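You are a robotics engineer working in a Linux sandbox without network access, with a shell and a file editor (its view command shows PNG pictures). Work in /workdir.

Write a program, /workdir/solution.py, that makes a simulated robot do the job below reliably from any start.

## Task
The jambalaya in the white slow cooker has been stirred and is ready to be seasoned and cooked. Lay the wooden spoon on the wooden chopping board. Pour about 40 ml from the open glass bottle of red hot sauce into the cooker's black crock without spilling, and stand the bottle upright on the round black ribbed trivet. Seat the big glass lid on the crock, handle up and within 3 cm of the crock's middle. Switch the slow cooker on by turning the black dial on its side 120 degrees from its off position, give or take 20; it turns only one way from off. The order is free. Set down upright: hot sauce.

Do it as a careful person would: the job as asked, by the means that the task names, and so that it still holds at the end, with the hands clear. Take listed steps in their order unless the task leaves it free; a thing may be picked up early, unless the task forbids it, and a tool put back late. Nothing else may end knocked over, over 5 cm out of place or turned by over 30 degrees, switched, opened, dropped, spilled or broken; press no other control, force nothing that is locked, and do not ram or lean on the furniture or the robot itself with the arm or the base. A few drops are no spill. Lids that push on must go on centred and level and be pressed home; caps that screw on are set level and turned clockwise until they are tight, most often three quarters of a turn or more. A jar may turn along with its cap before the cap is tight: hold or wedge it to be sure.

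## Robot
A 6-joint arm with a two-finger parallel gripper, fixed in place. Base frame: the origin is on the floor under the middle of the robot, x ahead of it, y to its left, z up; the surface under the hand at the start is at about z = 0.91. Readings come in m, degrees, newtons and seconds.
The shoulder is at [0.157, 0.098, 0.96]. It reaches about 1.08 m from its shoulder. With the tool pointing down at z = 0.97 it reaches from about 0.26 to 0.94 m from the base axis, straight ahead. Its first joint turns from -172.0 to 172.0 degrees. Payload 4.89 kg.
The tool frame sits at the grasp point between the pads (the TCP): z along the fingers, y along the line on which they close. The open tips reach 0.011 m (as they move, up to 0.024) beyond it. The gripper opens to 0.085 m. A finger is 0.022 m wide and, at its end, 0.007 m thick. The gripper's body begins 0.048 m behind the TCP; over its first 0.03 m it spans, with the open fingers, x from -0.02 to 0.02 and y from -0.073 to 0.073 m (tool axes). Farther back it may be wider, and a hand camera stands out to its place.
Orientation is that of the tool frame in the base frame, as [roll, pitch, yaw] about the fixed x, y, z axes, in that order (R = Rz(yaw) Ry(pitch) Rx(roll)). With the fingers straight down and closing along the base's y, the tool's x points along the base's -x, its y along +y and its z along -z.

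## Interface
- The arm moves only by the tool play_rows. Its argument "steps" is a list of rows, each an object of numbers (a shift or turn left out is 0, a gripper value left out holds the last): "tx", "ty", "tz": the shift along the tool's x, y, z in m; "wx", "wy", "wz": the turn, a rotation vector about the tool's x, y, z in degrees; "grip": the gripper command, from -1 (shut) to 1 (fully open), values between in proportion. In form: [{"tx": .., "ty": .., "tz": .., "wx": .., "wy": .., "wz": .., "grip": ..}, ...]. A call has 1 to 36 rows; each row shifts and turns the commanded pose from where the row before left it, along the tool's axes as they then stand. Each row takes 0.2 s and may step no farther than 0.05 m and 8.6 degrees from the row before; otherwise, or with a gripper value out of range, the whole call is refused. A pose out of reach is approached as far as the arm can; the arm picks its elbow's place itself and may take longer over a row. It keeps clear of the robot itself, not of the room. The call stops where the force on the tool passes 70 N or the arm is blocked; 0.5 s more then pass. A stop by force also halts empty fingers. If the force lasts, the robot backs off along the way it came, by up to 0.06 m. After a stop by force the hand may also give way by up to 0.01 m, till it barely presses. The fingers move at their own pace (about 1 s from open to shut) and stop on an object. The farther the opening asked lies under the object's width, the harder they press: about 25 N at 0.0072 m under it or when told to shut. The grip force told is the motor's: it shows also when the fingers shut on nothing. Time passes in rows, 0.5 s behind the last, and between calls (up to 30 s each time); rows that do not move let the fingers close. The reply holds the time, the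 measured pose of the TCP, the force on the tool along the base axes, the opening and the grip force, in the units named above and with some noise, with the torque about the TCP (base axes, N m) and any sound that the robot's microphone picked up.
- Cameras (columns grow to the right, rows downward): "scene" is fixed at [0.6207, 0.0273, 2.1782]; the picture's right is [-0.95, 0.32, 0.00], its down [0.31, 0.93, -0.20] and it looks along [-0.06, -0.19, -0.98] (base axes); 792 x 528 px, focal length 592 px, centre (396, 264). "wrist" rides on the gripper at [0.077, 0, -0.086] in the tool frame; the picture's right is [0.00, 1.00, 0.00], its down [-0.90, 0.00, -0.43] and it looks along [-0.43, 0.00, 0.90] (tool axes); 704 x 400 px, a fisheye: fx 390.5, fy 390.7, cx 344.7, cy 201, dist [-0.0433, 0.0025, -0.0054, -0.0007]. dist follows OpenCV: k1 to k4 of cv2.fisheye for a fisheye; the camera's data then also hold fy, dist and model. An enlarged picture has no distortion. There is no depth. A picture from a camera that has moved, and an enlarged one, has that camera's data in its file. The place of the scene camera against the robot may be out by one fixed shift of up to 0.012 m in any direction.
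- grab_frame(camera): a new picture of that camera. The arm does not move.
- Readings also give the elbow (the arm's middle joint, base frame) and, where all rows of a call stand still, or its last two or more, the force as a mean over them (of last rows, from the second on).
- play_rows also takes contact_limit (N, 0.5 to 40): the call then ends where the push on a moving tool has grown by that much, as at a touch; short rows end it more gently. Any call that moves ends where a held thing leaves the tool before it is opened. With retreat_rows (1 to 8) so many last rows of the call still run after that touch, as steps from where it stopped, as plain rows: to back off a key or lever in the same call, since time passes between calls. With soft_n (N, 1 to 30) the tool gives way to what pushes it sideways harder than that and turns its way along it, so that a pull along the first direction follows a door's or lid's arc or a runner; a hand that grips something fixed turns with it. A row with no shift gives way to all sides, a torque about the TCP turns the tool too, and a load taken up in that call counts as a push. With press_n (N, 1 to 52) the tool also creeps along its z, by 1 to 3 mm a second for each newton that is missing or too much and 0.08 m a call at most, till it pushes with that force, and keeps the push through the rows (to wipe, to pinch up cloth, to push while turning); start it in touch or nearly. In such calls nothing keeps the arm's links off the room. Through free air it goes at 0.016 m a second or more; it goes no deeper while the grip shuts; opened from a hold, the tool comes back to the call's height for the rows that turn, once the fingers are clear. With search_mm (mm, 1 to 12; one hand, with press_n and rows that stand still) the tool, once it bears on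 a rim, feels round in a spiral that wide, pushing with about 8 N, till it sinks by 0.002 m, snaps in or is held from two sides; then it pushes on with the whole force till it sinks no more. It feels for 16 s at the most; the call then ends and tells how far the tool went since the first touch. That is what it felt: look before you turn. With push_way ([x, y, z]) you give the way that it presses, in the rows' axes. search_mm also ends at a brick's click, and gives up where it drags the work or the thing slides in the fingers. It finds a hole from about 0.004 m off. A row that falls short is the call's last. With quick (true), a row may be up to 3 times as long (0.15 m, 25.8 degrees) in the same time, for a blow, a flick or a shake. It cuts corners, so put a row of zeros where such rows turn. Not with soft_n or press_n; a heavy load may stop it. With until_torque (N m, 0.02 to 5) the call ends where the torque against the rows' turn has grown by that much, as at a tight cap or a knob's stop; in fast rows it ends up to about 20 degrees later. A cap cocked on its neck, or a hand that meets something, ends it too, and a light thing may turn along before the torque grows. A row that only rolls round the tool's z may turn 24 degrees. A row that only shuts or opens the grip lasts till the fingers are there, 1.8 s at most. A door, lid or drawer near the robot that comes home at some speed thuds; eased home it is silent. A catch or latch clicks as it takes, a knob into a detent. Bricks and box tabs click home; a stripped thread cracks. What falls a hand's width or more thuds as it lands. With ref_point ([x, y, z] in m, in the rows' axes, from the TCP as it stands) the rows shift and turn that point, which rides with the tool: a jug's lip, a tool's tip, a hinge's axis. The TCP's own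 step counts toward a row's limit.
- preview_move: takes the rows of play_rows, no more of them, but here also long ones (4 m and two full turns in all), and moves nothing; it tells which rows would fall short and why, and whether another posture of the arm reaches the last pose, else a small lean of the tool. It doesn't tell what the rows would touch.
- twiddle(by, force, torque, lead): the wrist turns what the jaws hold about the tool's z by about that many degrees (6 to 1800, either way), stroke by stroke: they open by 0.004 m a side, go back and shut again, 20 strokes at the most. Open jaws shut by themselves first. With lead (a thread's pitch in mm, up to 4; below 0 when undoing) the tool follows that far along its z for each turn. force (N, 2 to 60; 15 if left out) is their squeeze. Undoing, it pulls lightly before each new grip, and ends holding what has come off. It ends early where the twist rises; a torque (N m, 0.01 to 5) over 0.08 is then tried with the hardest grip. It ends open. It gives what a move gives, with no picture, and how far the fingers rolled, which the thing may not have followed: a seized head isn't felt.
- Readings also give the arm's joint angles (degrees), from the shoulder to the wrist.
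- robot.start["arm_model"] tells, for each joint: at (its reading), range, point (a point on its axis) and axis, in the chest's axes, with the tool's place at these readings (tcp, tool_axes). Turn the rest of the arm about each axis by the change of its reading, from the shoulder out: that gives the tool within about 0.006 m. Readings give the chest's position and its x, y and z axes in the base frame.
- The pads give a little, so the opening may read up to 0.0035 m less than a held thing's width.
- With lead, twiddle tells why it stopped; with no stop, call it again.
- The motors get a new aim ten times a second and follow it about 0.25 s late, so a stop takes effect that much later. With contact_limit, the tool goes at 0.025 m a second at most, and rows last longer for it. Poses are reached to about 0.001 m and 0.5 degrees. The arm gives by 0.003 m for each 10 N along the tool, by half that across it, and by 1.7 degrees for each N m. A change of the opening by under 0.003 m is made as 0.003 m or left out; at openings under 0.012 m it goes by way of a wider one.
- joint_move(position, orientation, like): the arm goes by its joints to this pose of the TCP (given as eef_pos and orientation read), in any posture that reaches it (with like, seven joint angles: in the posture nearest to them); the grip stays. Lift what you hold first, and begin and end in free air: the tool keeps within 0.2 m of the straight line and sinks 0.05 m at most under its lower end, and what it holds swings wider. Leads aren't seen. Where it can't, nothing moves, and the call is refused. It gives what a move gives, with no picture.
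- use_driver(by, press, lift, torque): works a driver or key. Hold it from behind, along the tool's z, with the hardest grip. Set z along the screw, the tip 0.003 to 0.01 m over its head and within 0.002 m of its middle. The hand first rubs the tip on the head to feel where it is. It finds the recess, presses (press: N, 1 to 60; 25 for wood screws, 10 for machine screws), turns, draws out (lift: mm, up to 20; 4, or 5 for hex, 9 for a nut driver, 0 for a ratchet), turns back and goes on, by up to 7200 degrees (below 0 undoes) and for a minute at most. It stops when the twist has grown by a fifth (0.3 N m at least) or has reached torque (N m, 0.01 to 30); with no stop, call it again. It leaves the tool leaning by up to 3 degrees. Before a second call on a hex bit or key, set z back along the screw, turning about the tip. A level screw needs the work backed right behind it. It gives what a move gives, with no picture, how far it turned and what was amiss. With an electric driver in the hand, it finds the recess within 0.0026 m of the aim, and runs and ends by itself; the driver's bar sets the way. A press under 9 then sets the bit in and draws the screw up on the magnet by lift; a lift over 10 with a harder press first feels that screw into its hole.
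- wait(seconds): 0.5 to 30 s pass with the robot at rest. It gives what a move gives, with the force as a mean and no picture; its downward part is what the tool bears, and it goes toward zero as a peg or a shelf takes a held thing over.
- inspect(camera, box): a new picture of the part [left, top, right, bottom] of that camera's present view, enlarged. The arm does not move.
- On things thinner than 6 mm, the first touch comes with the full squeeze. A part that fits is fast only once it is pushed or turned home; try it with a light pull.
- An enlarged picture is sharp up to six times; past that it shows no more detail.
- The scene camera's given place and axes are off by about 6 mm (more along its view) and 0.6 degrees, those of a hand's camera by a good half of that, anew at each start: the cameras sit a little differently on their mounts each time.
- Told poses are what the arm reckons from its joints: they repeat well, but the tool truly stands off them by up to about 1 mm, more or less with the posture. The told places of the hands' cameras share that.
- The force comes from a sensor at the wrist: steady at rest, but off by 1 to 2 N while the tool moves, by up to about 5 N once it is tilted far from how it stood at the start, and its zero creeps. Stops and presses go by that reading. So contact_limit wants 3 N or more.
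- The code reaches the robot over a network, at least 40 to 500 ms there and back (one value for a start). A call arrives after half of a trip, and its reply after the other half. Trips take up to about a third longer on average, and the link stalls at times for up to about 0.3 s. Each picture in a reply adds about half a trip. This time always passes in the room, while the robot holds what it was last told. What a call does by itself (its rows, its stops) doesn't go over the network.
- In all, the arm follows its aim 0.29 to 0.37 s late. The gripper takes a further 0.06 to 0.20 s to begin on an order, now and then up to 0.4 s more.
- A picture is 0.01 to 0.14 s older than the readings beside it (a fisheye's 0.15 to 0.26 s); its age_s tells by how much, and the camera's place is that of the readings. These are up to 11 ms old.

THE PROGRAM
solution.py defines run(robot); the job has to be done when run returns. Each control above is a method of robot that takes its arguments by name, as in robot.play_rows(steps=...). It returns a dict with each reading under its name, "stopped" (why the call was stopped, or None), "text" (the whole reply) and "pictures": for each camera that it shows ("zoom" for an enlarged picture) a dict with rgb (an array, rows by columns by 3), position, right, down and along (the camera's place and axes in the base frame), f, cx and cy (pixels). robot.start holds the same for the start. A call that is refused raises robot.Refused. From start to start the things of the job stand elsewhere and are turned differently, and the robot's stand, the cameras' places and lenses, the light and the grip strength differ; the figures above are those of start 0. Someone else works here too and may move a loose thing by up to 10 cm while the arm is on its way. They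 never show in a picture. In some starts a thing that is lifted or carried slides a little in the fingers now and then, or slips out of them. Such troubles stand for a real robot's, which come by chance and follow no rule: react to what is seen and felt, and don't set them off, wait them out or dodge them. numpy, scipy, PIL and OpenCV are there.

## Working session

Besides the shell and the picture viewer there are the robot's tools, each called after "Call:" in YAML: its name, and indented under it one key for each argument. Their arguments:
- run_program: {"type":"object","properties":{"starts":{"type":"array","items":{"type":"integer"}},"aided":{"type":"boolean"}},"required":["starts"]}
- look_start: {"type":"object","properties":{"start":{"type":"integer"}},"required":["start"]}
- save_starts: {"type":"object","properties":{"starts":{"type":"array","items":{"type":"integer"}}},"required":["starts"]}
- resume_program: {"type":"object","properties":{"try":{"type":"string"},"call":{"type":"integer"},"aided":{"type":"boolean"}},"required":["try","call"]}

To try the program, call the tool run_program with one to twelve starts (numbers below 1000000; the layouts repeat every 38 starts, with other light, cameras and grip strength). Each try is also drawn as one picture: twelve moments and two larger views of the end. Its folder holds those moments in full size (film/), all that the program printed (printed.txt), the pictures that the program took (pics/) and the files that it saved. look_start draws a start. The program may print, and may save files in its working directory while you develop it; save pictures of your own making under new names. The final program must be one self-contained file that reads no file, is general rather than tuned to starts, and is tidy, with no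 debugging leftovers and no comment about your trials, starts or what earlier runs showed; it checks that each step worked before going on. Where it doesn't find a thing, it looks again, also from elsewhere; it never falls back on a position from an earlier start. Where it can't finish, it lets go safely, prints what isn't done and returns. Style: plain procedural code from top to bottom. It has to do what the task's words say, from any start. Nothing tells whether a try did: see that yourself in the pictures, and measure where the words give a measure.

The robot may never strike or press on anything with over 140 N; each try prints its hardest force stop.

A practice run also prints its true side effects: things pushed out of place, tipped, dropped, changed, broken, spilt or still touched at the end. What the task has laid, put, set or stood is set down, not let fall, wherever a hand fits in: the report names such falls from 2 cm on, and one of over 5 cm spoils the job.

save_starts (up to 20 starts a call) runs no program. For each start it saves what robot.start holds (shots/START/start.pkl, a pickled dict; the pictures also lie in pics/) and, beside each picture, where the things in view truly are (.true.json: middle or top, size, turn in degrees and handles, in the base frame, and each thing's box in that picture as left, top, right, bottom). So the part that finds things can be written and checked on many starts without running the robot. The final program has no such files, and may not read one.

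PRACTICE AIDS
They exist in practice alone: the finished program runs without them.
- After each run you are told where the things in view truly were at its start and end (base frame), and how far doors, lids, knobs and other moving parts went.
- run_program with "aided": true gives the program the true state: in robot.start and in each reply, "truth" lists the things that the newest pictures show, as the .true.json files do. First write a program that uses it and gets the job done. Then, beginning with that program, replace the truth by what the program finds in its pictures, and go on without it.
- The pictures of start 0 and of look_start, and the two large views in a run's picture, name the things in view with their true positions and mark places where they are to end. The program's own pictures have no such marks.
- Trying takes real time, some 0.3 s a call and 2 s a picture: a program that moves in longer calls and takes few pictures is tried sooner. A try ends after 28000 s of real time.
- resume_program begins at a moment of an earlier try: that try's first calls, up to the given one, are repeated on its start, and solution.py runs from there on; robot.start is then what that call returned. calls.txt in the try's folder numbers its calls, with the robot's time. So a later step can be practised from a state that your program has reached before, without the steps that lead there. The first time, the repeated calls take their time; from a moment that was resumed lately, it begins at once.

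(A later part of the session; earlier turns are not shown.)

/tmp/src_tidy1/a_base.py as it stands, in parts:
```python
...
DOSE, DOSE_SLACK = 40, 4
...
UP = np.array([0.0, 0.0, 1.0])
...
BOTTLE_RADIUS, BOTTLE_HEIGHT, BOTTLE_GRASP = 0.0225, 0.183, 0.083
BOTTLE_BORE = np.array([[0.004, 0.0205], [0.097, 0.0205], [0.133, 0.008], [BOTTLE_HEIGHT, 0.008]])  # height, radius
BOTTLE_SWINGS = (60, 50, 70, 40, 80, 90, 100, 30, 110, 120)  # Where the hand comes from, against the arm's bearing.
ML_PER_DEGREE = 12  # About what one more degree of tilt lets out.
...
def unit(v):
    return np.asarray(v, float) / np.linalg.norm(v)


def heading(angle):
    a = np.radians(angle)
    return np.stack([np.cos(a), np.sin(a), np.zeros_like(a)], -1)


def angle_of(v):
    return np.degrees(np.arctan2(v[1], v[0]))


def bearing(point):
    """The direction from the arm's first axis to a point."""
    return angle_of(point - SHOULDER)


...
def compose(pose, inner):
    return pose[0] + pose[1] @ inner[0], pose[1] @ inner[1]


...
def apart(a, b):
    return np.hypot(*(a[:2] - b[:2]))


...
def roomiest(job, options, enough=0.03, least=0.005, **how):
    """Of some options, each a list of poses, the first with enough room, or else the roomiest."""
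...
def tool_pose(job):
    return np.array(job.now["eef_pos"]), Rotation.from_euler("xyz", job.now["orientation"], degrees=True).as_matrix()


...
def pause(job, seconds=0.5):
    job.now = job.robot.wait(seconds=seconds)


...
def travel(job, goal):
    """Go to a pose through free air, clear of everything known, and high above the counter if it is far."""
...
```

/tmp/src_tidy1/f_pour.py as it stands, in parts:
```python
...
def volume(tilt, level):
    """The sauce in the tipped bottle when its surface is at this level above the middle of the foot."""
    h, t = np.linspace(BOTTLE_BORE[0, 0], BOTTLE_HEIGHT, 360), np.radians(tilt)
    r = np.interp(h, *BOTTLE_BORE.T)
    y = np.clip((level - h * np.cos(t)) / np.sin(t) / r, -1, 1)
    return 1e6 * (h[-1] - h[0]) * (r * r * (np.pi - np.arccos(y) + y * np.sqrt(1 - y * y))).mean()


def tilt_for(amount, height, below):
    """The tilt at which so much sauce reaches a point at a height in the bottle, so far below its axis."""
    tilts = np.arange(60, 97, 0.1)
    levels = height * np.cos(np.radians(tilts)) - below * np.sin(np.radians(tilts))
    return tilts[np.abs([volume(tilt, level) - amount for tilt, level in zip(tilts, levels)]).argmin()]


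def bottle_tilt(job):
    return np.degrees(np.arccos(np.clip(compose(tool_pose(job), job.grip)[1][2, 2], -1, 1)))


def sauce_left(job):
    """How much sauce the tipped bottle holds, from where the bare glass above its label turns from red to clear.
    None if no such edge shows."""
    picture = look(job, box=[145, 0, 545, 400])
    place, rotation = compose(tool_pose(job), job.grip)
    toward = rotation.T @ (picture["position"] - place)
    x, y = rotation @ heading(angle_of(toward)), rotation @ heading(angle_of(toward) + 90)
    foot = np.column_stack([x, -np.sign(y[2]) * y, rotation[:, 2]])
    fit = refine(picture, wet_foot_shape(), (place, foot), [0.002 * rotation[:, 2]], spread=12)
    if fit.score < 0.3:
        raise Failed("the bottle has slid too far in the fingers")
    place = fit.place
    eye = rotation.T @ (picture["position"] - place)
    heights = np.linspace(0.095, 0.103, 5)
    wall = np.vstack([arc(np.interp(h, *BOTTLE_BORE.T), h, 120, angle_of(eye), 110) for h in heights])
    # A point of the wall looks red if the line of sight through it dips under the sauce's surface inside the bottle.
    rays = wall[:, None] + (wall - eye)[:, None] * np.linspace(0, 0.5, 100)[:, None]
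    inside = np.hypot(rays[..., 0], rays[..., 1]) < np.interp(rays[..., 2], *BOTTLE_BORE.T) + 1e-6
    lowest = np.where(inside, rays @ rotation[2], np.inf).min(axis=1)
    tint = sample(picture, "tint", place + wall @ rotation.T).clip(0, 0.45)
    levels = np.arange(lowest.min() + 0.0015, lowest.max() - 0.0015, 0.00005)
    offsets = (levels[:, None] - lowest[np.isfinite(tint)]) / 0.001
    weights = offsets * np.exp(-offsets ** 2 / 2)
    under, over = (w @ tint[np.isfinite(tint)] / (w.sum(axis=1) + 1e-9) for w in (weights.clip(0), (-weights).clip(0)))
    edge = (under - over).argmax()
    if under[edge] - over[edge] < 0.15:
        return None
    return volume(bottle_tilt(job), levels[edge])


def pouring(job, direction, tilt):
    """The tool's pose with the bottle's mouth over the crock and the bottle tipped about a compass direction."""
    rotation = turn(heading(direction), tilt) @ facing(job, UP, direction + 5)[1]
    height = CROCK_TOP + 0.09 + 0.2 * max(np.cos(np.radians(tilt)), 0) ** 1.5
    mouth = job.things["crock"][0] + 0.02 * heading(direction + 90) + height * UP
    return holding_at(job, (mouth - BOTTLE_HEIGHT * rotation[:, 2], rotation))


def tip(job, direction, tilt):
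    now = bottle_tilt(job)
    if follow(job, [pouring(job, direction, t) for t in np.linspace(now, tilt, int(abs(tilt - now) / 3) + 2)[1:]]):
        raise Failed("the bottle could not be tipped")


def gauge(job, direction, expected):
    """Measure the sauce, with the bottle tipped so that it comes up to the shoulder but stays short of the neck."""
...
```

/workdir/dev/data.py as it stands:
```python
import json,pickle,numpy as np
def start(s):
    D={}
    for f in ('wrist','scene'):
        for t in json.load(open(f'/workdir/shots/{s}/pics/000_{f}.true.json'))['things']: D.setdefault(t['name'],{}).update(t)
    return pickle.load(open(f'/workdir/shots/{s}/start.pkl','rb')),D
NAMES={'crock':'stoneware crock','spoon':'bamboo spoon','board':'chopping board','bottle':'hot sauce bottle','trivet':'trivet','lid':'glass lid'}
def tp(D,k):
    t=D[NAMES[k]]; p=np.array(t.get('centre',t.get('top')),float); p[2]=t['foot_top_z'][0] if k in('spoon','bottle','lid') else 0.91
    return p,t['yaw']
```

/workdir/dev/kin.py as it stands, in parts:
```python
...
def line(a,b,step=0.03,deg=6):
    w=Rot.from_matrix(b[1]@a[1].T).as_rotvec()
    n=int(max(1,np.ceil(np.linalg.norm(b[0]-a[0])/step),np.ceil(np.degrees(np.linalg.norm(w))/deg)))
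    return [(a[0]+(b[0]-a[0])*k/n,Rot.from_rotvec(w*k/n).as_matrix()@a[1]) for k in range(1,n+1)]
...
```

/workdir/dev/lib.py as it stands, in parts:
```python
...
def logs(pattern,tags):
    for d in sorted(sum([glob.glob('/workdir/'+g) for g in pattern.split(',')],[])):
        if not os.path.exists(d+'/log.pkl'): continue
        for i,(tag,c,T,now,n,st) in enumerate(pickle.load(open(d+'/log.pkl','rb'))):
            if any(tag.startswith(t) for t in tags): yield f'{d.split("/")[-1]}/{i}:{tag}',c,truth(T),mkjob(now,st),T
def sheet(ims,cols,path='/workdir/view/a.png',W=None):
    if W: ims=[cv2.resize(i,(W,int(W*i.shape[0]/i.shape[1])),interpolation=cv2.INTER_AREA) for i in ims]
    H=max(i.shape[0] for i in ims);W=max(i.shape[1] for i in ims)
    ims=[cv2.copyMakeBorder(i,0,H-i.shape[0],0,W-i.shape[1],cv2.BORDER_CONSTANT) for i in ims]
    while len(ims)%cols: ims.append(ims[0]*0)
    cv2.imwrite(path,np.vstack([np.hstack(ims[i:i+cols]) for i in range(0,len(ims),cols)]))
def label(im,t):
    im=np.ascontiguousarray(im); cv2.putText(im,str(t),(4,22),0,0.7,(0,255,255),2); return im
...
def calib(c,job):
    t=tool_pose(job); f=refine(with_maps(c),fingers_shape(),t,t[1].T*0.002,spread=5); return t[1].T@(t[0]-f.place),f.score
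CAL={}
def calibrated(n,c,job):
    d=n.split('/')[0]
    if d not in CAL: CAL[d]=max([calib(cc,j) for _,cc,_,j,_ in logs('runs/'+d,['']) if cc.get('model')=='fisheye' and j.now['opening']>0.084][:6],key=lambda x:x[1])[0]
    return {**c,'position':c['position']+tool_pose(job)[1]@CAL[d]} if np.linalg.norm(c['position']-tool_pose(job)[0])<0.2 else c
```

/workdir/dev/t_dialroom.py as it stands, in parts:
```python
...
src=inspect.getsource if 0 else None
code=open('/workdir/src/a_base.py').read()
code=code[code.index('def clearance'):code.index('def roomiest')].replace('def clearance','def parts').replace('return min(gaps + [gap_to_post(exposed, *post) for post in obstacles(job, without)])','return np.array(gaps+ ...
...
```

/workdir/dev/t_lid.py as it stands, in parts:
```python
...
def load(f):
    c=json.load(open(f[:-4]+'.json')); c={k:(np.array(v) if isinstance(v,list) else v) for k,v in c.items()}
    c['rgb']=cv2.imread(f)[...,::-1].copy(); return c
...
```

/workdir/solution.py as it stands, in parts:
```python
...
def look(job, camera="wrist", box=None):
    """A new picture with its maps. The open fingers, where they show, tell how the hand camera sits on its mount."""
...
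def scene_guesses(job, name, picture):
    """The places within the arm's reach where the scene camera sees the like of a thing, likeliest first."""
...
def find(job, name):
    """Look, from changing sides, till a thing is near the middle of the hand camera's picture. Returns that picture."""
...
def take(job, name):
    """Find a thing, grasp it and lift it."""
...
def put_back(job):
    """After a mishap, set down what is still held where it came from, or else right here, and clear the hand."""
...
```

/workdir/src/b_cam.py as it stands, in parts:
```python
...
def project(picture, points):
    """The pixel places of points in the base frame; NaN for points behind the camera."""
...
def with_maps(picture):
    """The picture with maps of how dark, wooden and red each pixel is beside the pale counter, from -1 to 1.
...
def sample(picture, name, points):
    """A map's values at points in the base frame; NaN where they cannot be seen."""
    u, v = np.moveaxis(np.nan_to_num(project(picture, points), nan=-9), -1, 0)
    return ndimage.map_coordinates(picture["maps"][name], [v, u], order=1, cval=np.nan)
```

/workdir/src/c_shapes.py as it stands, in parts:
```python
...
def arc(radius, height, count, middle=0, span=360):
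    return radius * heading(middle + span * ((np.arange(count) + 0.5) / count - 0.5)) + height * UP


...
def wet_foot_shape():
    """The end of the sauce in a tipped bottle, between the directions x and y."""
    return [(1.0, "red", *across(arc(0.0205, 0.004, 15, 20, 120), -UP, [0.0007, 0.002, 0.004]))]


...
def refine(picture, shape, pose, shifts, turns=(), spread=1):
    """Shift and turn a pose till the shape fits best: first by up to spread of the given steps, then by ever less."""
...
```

View /workdir/view/a.png

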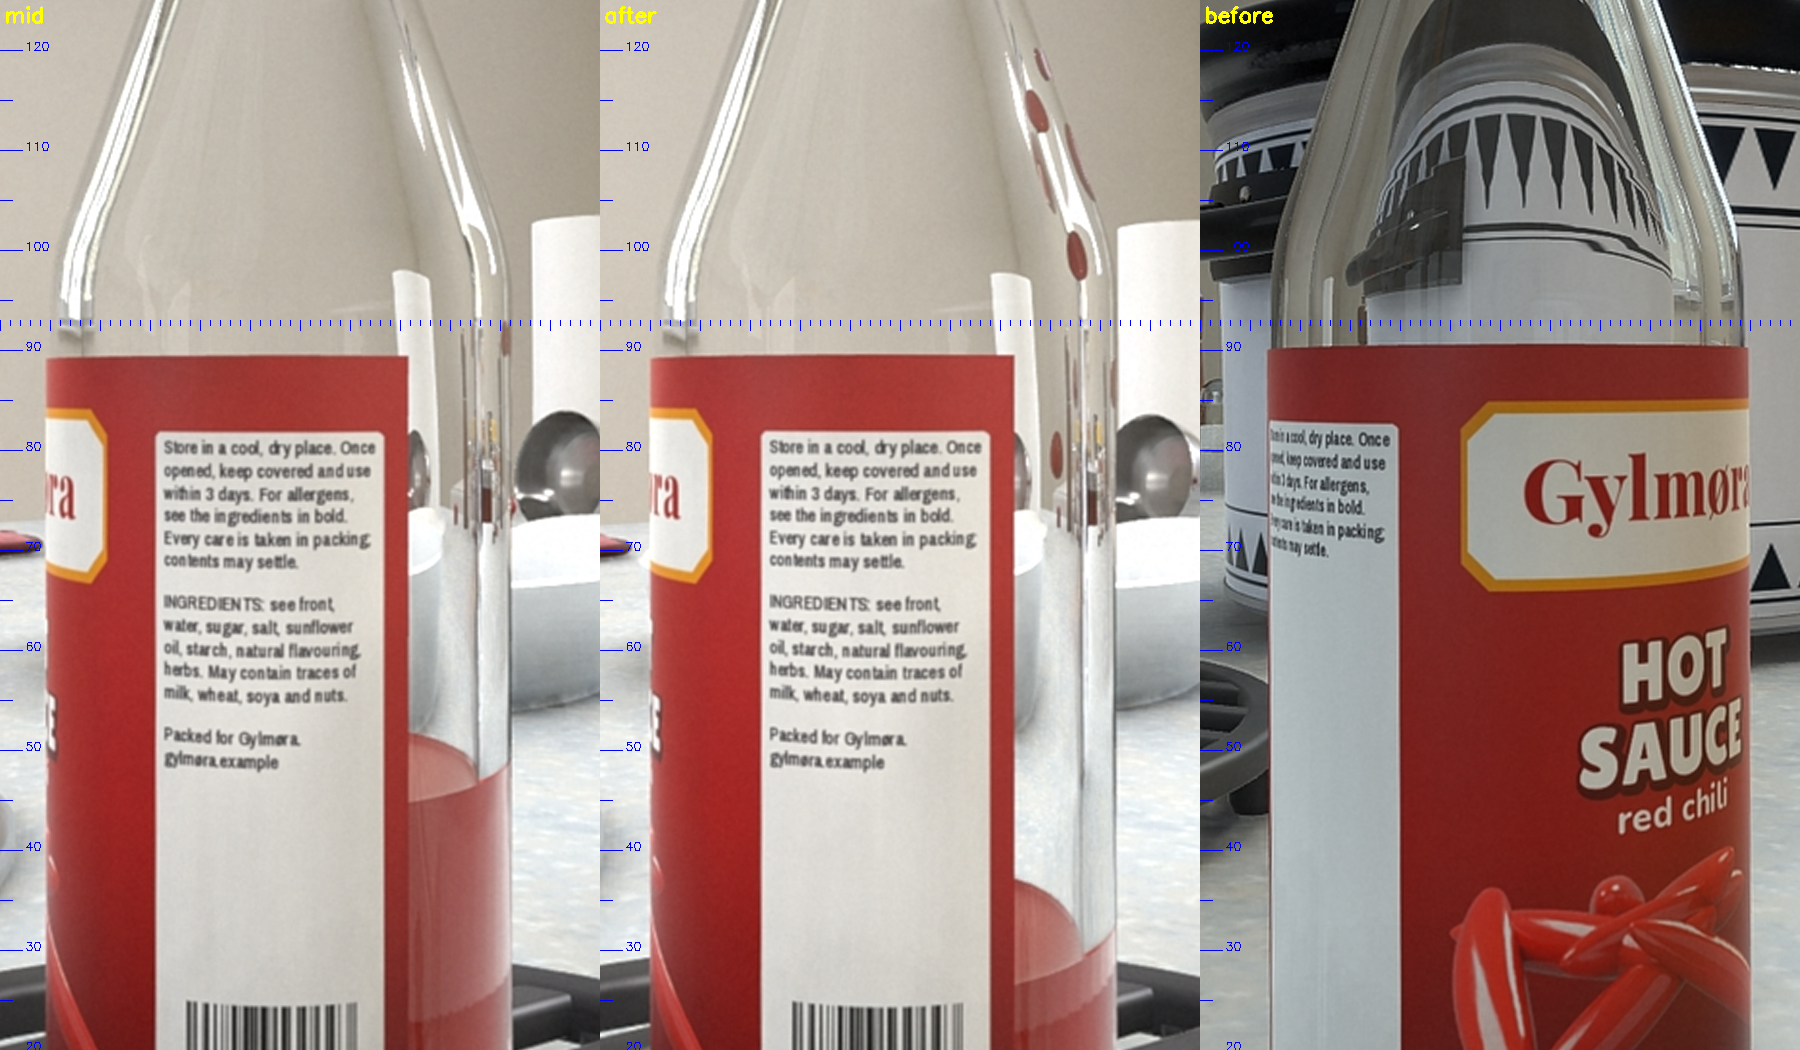

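```bash
cd /workdir/dev && cat > t_upright.py <<'EOF'
from lib import *
import collections
out={}
for d in sorted(glob.glob('/workdir/runs/*/log.pkl')):
    d=d.split('/')[-2]
    if d<'016': continue
    L=list(logs('runs/'+d,['']))
    z=[i for i,x in enumerate(L) if 'sauce_left' in x[0]]
    if not z: continue
    bef=[x for x in L[:z[0]] if 'still_there_bottle' in x[0]]
    aft=[x for x in L[z[-1]:] if 'still_there' in x[0] and '+bottle' in x[0]]
    if not bef or not aft: print(d,'no pair',len(bef),len(aft)); continue
    CAL[d]=max([calib(x[1],x[3]) for x in L if x[1].get('model')=='fisheye' and x[3].now['opening']>0.084][:6],key=lambda x:x[1])[0]
    ims=[]
    for n,c,T,job,raw in (bef[-1],aft[0]):
        c=calibrated(n,c,job); p=T['bottle'][0]; dd=unit((p-c['position'])*[1,1,0]); y=np.cross(UP,dd)
        H,Y=np.mgrid[0.1:0.02:-0.0002,0.028:-0.028:-0.0002]
        uv=project(c,p+H[...,None]*UP+Y[...,None]*y).astype(np.float32)
        im=cv2.remap(c['rgb'][...,::-1].copy(),uv[...,0],uv[...,1],cv2.INTER_CUBIC)
        ims.append((im,calibrated(n,c,job) if 0 else c,p,raw['bottle']))
    out[d]=(ims,[(x[0],calibrated(x[0],x[1],x[3]),x[3],x[4]['bottle']) for x in L if 'sauce_left' in x[0]])
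    for x in out[d][1]: x[2].__dict__.pop('robot',None)
pickle.dump(out,open('/tmp/upright.pkl','wb'))
sheet([label(np.hstack([i[0] for i in v[0]]),k) for k,v in out.items()],6,W=320); print(len(out))
EOF
python t_upright.py
```

```text
016_start10 no pair 0 0
016_start4 no pair 0 0
016_start6 no pair 0 0
016_start7 no pair 0 0
016_start8 no pair 0 0
016_start9 no pair 0 0
017_start10 no pair 0 0
018_start10 no pair 0 0
019_start11 no pair 0 0
019_start12 no pair 0 0
019_start13 no pair 0 0
019_start14 no pair 0 0
019_start15 no pair 0 0
019_start16 no pair 0 0
15
```

View /workdir/view/a.png

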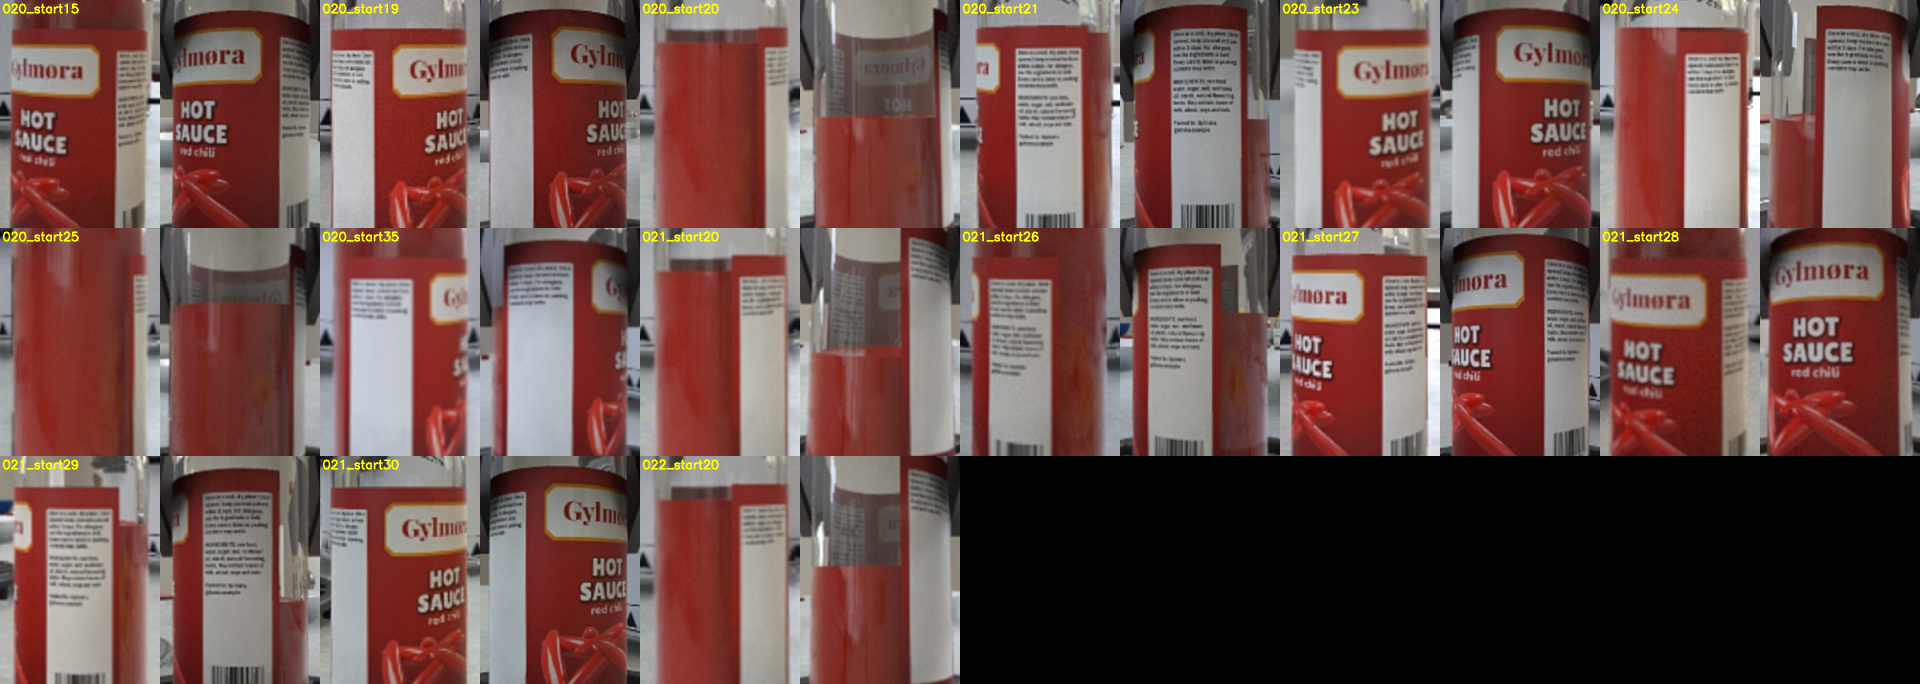

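```bash
cd /workdir/dev && cat > t_upright.py <<'EOF'
from lib import *
import collections
out={}
for d in sorted(glob.glob('/workdir/runs/*/log.pkl')):
    d=d.split('/')[-2]
    if d<'016': continue
    L=list(logs('runs/'+d,['']))
    z=[i for i,x in enumerate(L) if 'sauce_left' in x[0]]
    if not z: continue
    near=lambda x:'bottle' in x[2] and x[4]['bottle'].get('tilt',9)<=3 and apart(x[2]['bottle'][0],x[1]['position'])<0.2 and abs(x[1]['position'][2]-x[2]['bottle'][0][2]-0.08)<0.05
    bef=[x for x in L[:z[0]] if near(x)]; aft=[x for x in L[z[-1]:] if near(x)]
    if not bef or not aft: print(d,'no pair',len(bef),len(aft)); continue
    CAL[d]=max([calib(x[1],x[3]) for x in L if x[1].get('model')=='fisheye' and x[3].now['opening']>0.084][:6],key=lambda x:x[1])[0]
    ims=[]
    for n,c,T,job,raw in (bef[-1],aft[0]):
        c=calibrated(n,c,job); p=T['bottle'][0]; a=angle_of(c['position']-p)
        H,A=np.mgrid[0.115:0.04:-0.0002,-70:70:1.0]
        uv=project(c,p+H[...,None]*UP+np.interp(H,[0.1,0.133],[0.0205,0.0085])[...,None]*heading(a+A)).astype(np.float32)
        im=cv2.remap(c['rgb'][...,::-1].copy(),uv[...,0],uv[...,1],cv2.INTER_CUBIC)
        ims.append((im,c,p,raw['bottle']))
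    out[d]=(ims,[(x[0],calibrated(x[0],x[1],x[3]),x[3],x[4]['bottle']) for x in L if 'sauce_left' in x[0]])
pickle.dump(out,open('/tmp/upright.pkl','wb'))
def ticks(im):
    im=im.copy()
    for h in range(40,115,5):
        y=int((115-h)*5); cv2.line(im,(132,y),(148,y),(255,255,0),1)
        if h%10==0: cv2.putText(im,str(h),(148,y+3),0,0.35,(255,255,0),1)
    return im
sheet([label(ticks(np.hstack([i[0] for i in v[0]])),k) for k,v in out.items()],7); print(len(out))
EOF
python t_upright.py
```

```text
016_start10 no pair 0 0
016_start4 no pair 0 0
016_start6 no pair 0 0
016_start7 no pair 0 0
016_start8 no pair 0 0
016_start9 no pair 0 0
017_start10 no pair 0 0
018_start10 no pair 0 0
019_start14 no pair 4 0
019_start16 no pair 2 0
020_start24 no pair 2 0
021_start20 no pair 2 0
021_start28 no pair 2 0
022_start20 no pair 2 0
15
```

View /workdir/view/a.png

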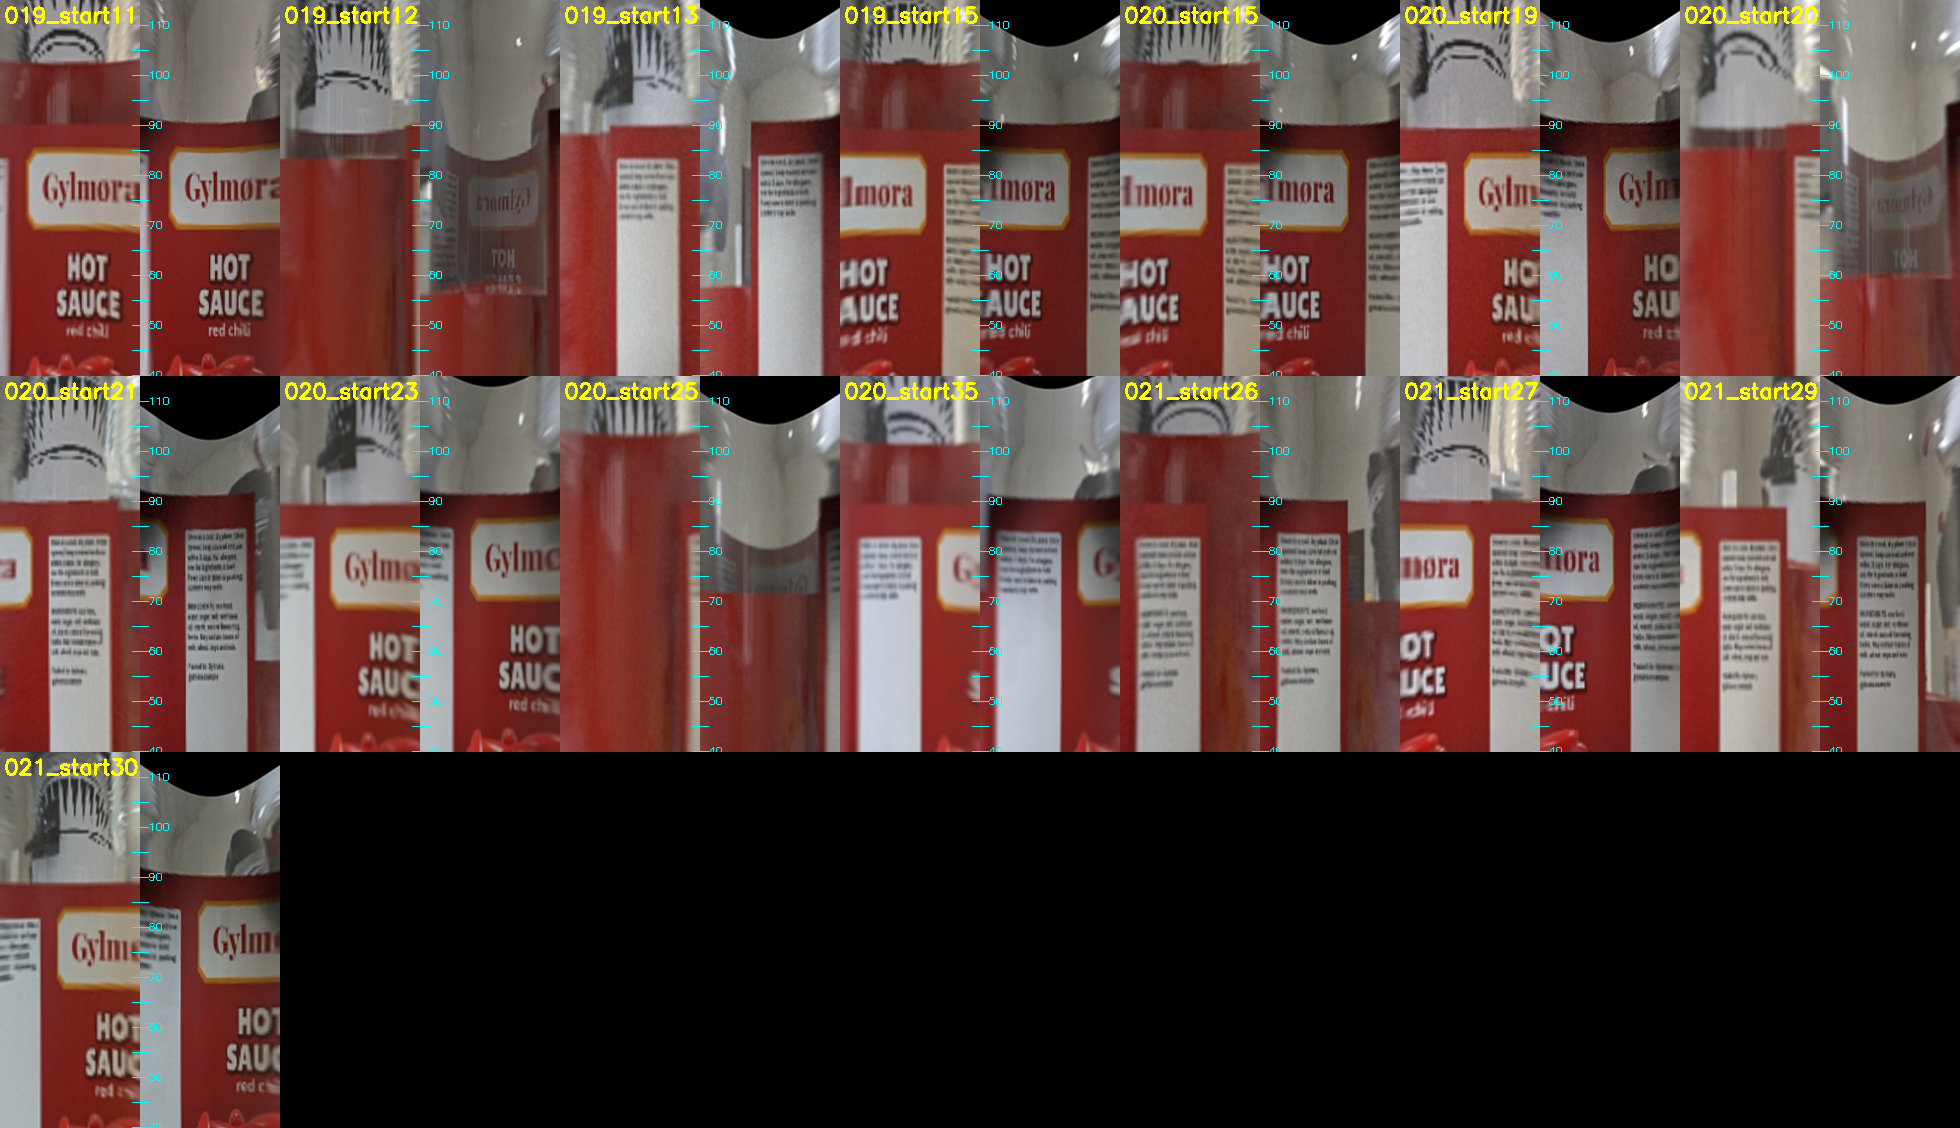

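```bash
cd /workdir/dev && cat > t_gauge2.py <<'EOF'
from lib import *
import lib
out=pickle.load(open('/tmp/upright.pkl','rb'))
LV={'019_start12':(83.2,56.2),'019_start13':(88,57.5),'020_start20':(85.3,59.3),'020_start21':(88,58),'020_start25':(103.2,71.5),'021_start26':(103.5,70),'021_start29':(76.8,50.8),'019_start11':(102.5,0),'020_start15':(102,0),'020_start35':(101.5,0)}
def refract(d,n,eta):
    c=-(d*n).sum(-1,keepdims=True); k=1-eta**2*(1-c*c)
    return eta*d+(eta*c-np.sqrt(np.where(k>0,k,np.nan)))*n
def gauge2(picture,job,mode,hs=(0.095,0.103),true=None):
    place, rotation = compose(tool_pose(job), job.grip)
    toward = rotation.T @ (picture["position"] - place)
    x, y = rotation @ heading(angle_of(toward)), rotation @ heading(angle_of(toward) + 90)
    foot = np.column_stack([x, -np.sign(y[2]) * y, rotation[:, 2]])
    fit = refine(picture, wet_foot_shape(), (place, foot), [0.002 * rotation[:, 2]], spread=12)
    place = fit.place
    eye = rotation.T @ (picture["position"] - place)
    B=lib.BOTTLE_BORE
    heights = np.linspace(*hs, 5)
    wall = np.vstack([arc(np.interp(h, *B.T), h, 120, angle_of(eye), 110) for h in heights])
    seen=wall; d=wall-eye
    if mode=='k':
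        seen=wall*[1.052,1.052,1]; d=seen-eye
    if mode=='exact':
        seen=np.vstack([arc(0.023, h-0.002, 120, angle_of(eye), 95) for h in heights]); d=seen-eye; L=np.linalg.norm(d,axis=1,keepdims=True); d=d/L
        d=refract(d,seen*[1,1,0]/0.023,1/1.5)
        a=(d[:,:2]**2).sum(1); b=(d*seen)[:,:2].sum(1); t=(-b-np.sqrt(b*b-a*(0.023**2-0.0195**2)))/a
        wall=seen+d*t[:,None]; d=refract(d,wall*[1,1,0]/0.0195,1.5)*L
    rays = wall[:, None] + d[:, None] * np.linspace(0, 0.5, 100)[:, None]
    inside = np.hypot(rays[..., 0], rays[..., 1]) < np.interp(rays[..., 2], *B.T) + 1e-6
    inside[:,0]=True
    lowest = np.where(inside, rays @ rotation[2], np.inf).min(axis=1)
    tint = sample(picture, "tint", place + seen @ rotation.T).clip(0, 0.45)
    levels = np.arange(lowest.min() + 0.0015, lowest.max() - 0.0015, 0.00005)
    offsets = (levels[:, None] - lowest[np.isfinite(tint)]) / 0.001
    weights = offsets * np.exp(-offsets ** 2 / 2)
    under, over = (w @ tint[np.isfinite(tint)] / (w.sum(axis=1) + 1e-9) for w in (weights.clip(0), (-weights).clip(0)))
    edge = (under - over).argmax()
    if under[edge] - over[edge] < 0.15: return np.nan
    return volume(bottle_tilt(job), levels[edge])
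OLD=np.array([[0.004, 0.0205], [0.097, 0.0205], [0.133, 0.008], [0.183, 0.008]]); NEW=np.array([[0.004, 0.0195], [0.1, 0.0195], [0.133, 0.008], [0.183, 0.008]])
if __name__=='__main__':
  for d,(a,b) in LV.items():
    print(d,'true %.1f -> %.1f  = %.1f'%((a-4)*1.1946,(b-4)*1.1946,(a-b)*1.1946))
    Z=[(with_maps(c),job,raw) for n,c,job,raw in out[d][1]]
    print('    tilt  ',np.array([bottle_tilt(j) for c,j,r in Z]).round(1),[r.get('tilt') for c,j,r in Z])
    for mode,B in (('old',OLD),('k',NEW),('exact',NEW)):
        lib.BOTTLE_BORE=B
        print('    %6s'%mode,np.array([gauge2(c,j,mode) for c,j,r in Z]).round(1))
EOF
python t_gauge2.py
```

```text
019_start12 true 94.6 -> 62.4  = 32.3
    tilt   [63.4 72.9 78.1 81. ] [63, 73, 78, 81]
       old [102.8 102.4  82.9  65.4]
         k [94.  94.2 76.9 60.6]
     exact [94.1 94.  77.4 60.6]
019_start13 true 100.3 -> 63.9  = 36.4
    tilt   [63.6 70.1 76.9 79.  78.  80.1] [64, 70, 77, 79, 78, 80]
       old [110.4 111.   86.4  77.2  76.   68.5]
         k [100.7 101.6  80.2  71.3  70.3  63.8]
     exact [100.7 101.4  80.3  72.1  70.9  63.8]
020_start20 true 97.1 -> 66.1  = 31.1
    tilt   [63.5 71.6 77.1 75.2 80.6] [63, 71, 77, 75, 80]
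       old [106.4 108.4  92.   90.2  68.4]
         k [97.5 99.3 85.1 83.5 63.6]
     exact [97.3 99.1 84.9 83.5 63.6]
020_start21 true 100.3 -> 64.5  = 35.8
    tilt   [63.1 70.9 77.3 80.2] [63, 71, 77, 80]
       old [110.3 111.2  92.4  69.6]
         k [100.5 101.6  85.1  64. ]
     exact [100.4 101.2  85.3  65. ]
020_start25 true 118.5 -> 80.6  = 37.9
    tilt   [63.6 59.9 72.2 75.6] [64, 60, 72, 76]
       old [133.1 132.3 109.8  94.2]
         k [121.1 120.4 100.8  87.1]
     exact [120.6 119.9 100.7  86.8]
021_start26 true 118.9 -> 78.8  = 40.0
    tilt   [63.6 60.2 71.6 75.1 76.5] [64, 60, 72, 75, 77]
       old [133.9 134.1 113.1  97.3  94.6]
         k [121.9 122.1 103.7  89.9  87.7]
     exact [121.4 121.5 103.4  89.8  87.6]
021_start29 true 87.0 -> 55.9  = 31.1
    tilt   [63.  74.7 79.2 81.3] [63, 75, 79, 81]
       old [97.4 99.4 73.3 62.2]
         k [89.2 91.6 68.1 57.8]
     exact [89.1 91.4 68.  57.7]
019_start11 true 117.7 -> -4.8  = 122.4
    tilt   [63.5 70.7 60.6 73.4 77.1 77.8 75.2] [64, 71, 61, 73, 77, 78, 75]
       old [129.8 131.2 129.6 110.6  95.5  95.4  92.6]
         k [118.1 119.5 117.8 101.7  88.7  87.7  85.6]
     exact [117.8 119.  117.4 101.4  88.1  87.8  85.5]
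020_start15 true 117.1 -> -4.8  = 121.8
    tilt   [63.2 73.3 75.5 73.1 76.8] [63, 73, 76, 73, 77]
       old [131.9 105.4 106.   99.   96.2]
         k [120.   97.   97.5  91.2  88.7]
     exact [119.5  96.9  97.4  91.   88.6]
020_start35 true 116.5 -> -4.8  = 121.3
    tilt   [63.4 74.1 76.9] [63, 74, 77]
       old [126.4 106.4  88.6]
         k [115.2  97.8  81.9]
     exact [114.9  97.6  82.1]
```

```bash
cd /workdir/dev && cat > t_gauge3.py <<'EOF'
from t_gauge2 import *
lib.BOTTLE_BORE=NEW
from scipy.optimize import brentq
ims=[]
for d,idx in (('020_start25',(1,-1)),('021_start26',(1,-1)),('020_start20',(1,-1)),('019_start12',(1,-1))):
  for i,lv in zip(idx,LV[d]):
    n,c,job,raw=out[d][1][i]; V=(lv-4)*1.1946
    place,rotation=compose(tool_pose(job),job.grip); t=bottle_tilt(job)
    tp=np.array(raw['centre'])-0.0915*rotation[:,2]
    pic=with_maps(c); toward = rotation.T @ (c["position"] - place)
    x, y = rotation @ heading(angle_of(toward)), rotation @ heading(angle_of(toward) + 90)
    fit=refine(pic, wet_foot_shape(), (place, np.column_stack([x, -np.sign(y[2]) * y, rotation[:, 2]])), [0.002 * rotation[:, 2]], spread=12)
    print(d,i,'true-model',rotation.T@(tp-place)*1e3,'fit-model',rotation.T@(fit.place-place)*1e3,'up in bottle',rotation[2])
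    place=fit.place
    lev=brentq(lambda l:volume(t,l)-V,-0.03,0.15)
    im=c['rgb'][...,::-1].copy(); eye=rotation.T@(c['position']-place)
    for h in np.arange(0.004,0.15,0.003):
        w=arc(np.interp(h,*NEW.T),h,720,angle_of(eye),150); z=w@rotation[2]-lev; k=abs(z).argmin()
        if abs(z[k])<2e-4:
            u,v=project(c,place+rotation@(w[k]*[1.052,1.052,1])); 
            if np.isfinite(u): cv2.circle(im,(int(u+.5),int(v+.5)),2,(0,255,0),-1)
    for h in (0.0895,0.0):
      for u,v in project(c,place+arc(0.023,h,20,angle_of(eye),150)@rotation.T): cv2.circle(im,(int(u+.5),int(v+.5)),2,(255,255,0),-1)
    ims.append(label(im,'%s %.1f ml %.1f'%(d,V,t)))
sheet(ims,4,W=490)
EOF
python t_gauge3.py
```

```text
020_start25 1 true-model [0.83  0.732 0.513] fit-model [-0.     0.    -0.505] up in bottle [-0.074 -0.862  0.501]
020_start25 -1 true-model [1.097 0.909 0.058] fit-model [-0.    -0.    -0.752] up in bottle [-0.082 -0.965  0.249]
021_start26 1 true-model [ 0.611 -0.677 -3.345] fit-model [-0.    -0.    -2.679] up in bottle [-0.08  -0.864  0.497]
021_start26 -1 true-model [ 1.342 -1.049 -2.994] fit-model [-0.   0.  -2.9] up in bottle [-0.097 -0.967  0.234]
020_start20 1 true-model [-1.098 -0.099 -1.599] fit-model [-0.     0.    -0.388] up in bottle [-0.098 -0.944  0.316]
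020_start20 -1 true-model [-0.502 -0.502 -1.528] fit-model [ 0.     0.    -1.201] up in bottle [-0.094 -0.982  0.163]
019_start12 1 true-model [-0.349  0.94  -6.561] fit-model [ 0.     0.    -7.303] up in bottle [-0.098 -0.951  0.293]
019_start12 -1 true-model [ 3.591  0.532 -4.274] fit-model [-0.     0.    -8.225] up in bottle [-0.1   -0.983  0.156]
```

View /workdir/view/a.png

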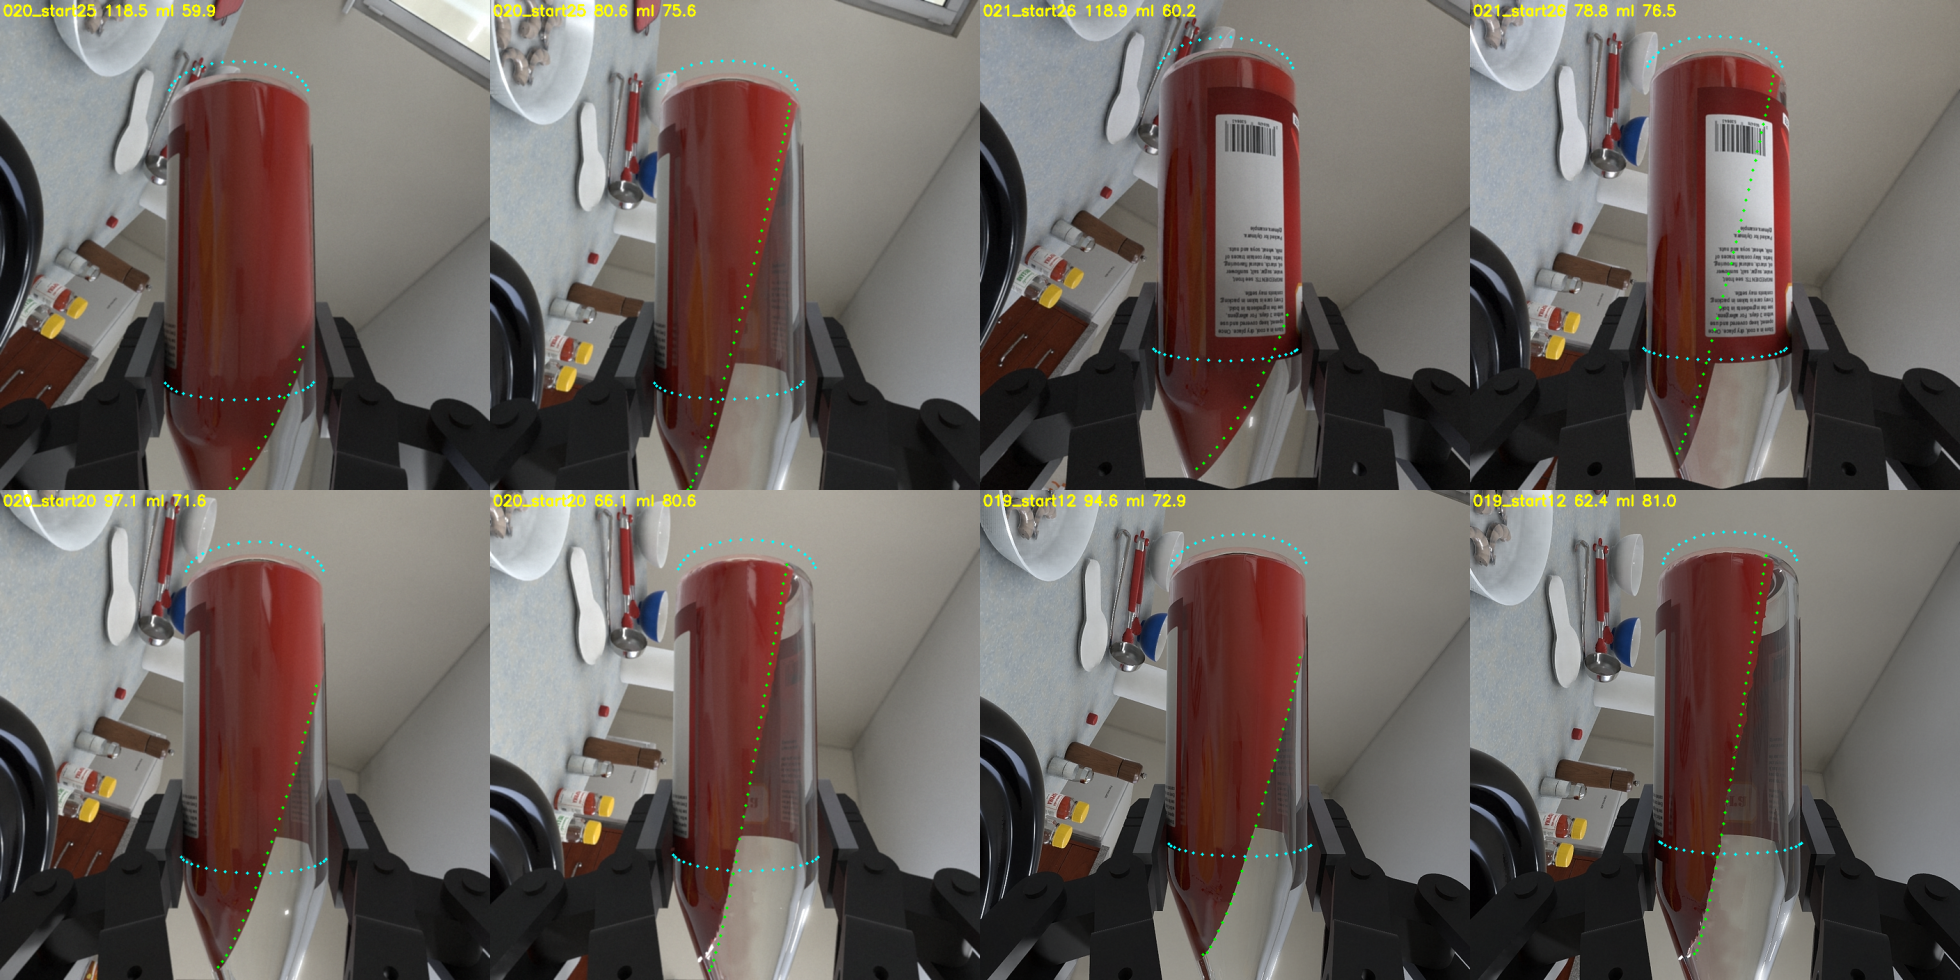

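```bash
cd /workdir/dev && cat > t_gauge4.py <<'EOF'
from t_gauge2 import *
lib.BOTTLE_BORE=NEW
for d in ('020_start25','020_start20','019_start12'):
  print(d,'true %.1f %.1f'%tuple((np.array(LV[d])-4)*1.1946))
  for n,c,job,raw in out[d][1]:
    pic=with_maps(c); place,rotation=compose(tool_pose(job),job.grip); t=bottle_tilt(job)
    toward = rotation.T @ (c["position"] - place)
    x, y = rotation @ heading(angle_of(toward)), rotation @ heading(angle_of(toward) + 90)
    place=refine(pic, wet_foot_shape(), (place, np.column_stack([x, -np.sign(y[2]) * y, rotation[:, 2]])), [0.002 * rotation[:, 2]], spread=12).place
    eye=rotation.T@(c['position']-place); res=[]
    R=c['rgb'].astype(np.float32); pic['maps']['t']=cv2.GaussianBlur(np.log((R[...,0]+4)/(R[...,1:].mean(2)+4)),(0,0),1)
    for h in np.arange(0.02,0.111,0.01):
        w=arc(np.interp(h,*NEW.T),h,240,angle_of(eye),110); z=w@rotation[2]; o=np.argsort(z); w=w[o]; z=z[o]
        v=np.mean([sample(pic,'t',place+(w*[1.052,1.052,1]+dh*np.array([0,0,1.])-dh*rotation[2,2]*unit(rotation[2]*[1,1,0])/np.sin(np.radians(t)))@rotation.T) for dh in(-0.002,0,0.002)],axis=0)
        g=ndimage.gaussian_filter1d(np.nan_to_num(v),2.5,order=1); k=g[6:-6].argmin()+6
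        res.append(volume(t,z[k]) if g[k]<-0.03 else np.nan)
    print('  %.1f'%t,np.round(res,1),'eye above %.1f'%((eye@rotation[2]-z[k])*1e3))
EOF
python t_gauge4.py
```

```text
020_start25 true 118.5 80.6
  63.6 [  nan   nan  13.9  21.6  31.3   nan  54.4 120.9 120.4 121.4] eye above -32.4
  59.9 [  nan   nan  16.   24.9  35.9   nan  59.7 120.1 119.8 120.6] eye above -34.3
  72.2 [  nan   nan  20.8 101.7 101.6 101.  100.5 100.4 100.2 101.1] eye above -19.2
  75.6 [ 5.2 88.3 87.6 87.1 87.4 86.8 29.2 86.3 86.2  nan] eye above -14.3
020_start20 true 97.1 66.1
  63.5 [ nan  nan  nan 23.4 97.9 97.4 97.3 97.  97.  97.2] eye above -23.4
  71.6 [ nan  nan  nan 99.2 99.4 99.1 99.2 99.1 98.8 99.6] eye above -22.9
  77.1 [ 4.2 91.2 90.2 90.7 90.1 21.4 27.8 85.3 84.   nan] eye above -17.7
  75.2 [ 5.3 83.4 82.9 82.8 83.8 82.9 82.8 82.9 83.2  nan] eye above -16.8
  80.6 [72.6 73.5 72.3 70.9 12.3 67.1 21.1 63.  62.5  nan] eye above -12.3
019_start12 true 94.6 62.4
  63.4 [ nan  nan  nan 22.9 94.9 94.5 94.2 94.  93.6 94.6] eye above -22.6
  72.9 [ nan  nan 13.8 95.6 95.  94.6 94.6 94.  94.  94.4] eye above -21.7
  78.1 [ nan 90.5 89.2 85.4 84.9 81.6 80.7 79.7 76.6 77.7] eye above -16.7
  81.0 [72.4 71.1 69.4 67.6 65.7 63.8 17.4 62.3 59.7 59. ] eye above -13.4
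```

```bash
cd /workdir && python - <<'EOF'
def sub(path, old, new):
    s = open(path).read()
    assert s.count(old) == 1, (path, old, s.count(old))
    open(path, 'w').write(s.replace(old, new))
sub('src/a_base.py','''BOTTLE_BORE = np.array([[0.004, 0.0205], [0.097, 0.0205], [0.133, 0.008], [BOTTLE_HEIGHT, 0.008]])  # height, radius
''','''BOTTLE_BORE = np.array([[0.004, 0.0195], [0.1, 0.0195], [0.133, 0.008], [BOTTLE_HEIGHT, 0.008]])  # height, radius
GLASS_LENS = np.array([1.05, 1.05, 1])  # Through the curved glass, the bore looks wider than it is.
''')
sub('src/f_pour.py','place + wall @ rotation.T','place + (wall * GLASS_LENS) @ rotation.T')
EOF
cat > dev/tilts.py <<'EOF'


def run(robot):
    import pickle
    job = SimpleNamespace(robot=robot, now=robot.start, things={}, side=0, mount=np.zeros(3), mount_score=0.5,
                          holding=None, grip=None, load=np.zeros((0, 4)), sauce=None, poured=0.0, dial_off=None)
    scene = look(job, "scene")
    for name in ("crock", "board", "trivet", "bottle", "lid"):
        for pose in scene_guesses(job, name, scene)[:1]:
            job.things[name] = pose
    find(job, "crock")
    for _ in range(3):
        try:
            take(job, "bottle")
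            break
        except Failed as trouble:
            print(trouble)
            put_back(job)
    find(job, "crock")
    directions = bearing(job.things["crock"][0]) + np.array([55, 60, 50, 65, 45, 70, 75, 80, 40])
    options = [[pouring(job, direction, tilt) for tilt in (0, 30, 60, 80, 96)] for direction in directions]
    chosen = roomiest(job, options, enough=0.02)
    direction = next(direction for direction, poses in zip(directions, options) if poses is chosen)
    travel(job, chosen[0])
    shots = []
    _look = look

    def spy_look(job, *a, **k):
        p = _look(job, *a, **k)
        shots.append([{k: v for k, v in p.items() if k != "maps"}, tool_pose(job), job.grip, None, job.now["time_s"]])
        return p
    globals()["look"] = spy_look

    def shot(tilt, wait=1.5):
        tip(job, direction, tilt)
        pause(job, wait)
        try:
            left = sauce_left(job) if tilt else look(job, box=[145, 0, 545, 400]) and None
        except Failed:
            left = None
        shots[-1][3] = left
        print("  tilt %.1f" % bottle_tilt(job), left)
        return left
    shot(0)
    left = gauge(job, direction, 115)
    sauce = left
    base = tilt_for(left, BOTTLE_BORE[2, 0], 0.014)
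    print("first", left, base)
    for d in (-10, -5, 0):
        shot(base + d)
    tilt = tilt_for(sauce - DOSE - 5, *BOTTLE_BORE[-1])
    for k in range(2):
        tip(job, direction, tilt + 1.7 * k)
        print("pour at %.1f" % bottle_tilt(job))
        pause(job, 6)
        base = tilt_for(sauce - 20 * (k + 1), BOTTLE_BORE[2, 0], 0.014)
        for d in (0, 0, -2, -4, -7):
            shot(base + d)
        shot(0)
        for d in (-7, -4, -2, 0):
            shot(base + d)
    shot(0)
    pickle.dump(shots, open("shots.pkl", "wb"))
EOF
cat src/[a-y]_*.py dev/tilts.py > solution.py; python -c "compile(open('solution.py').read(),'s','exec')"
```

```text
(no output)
```

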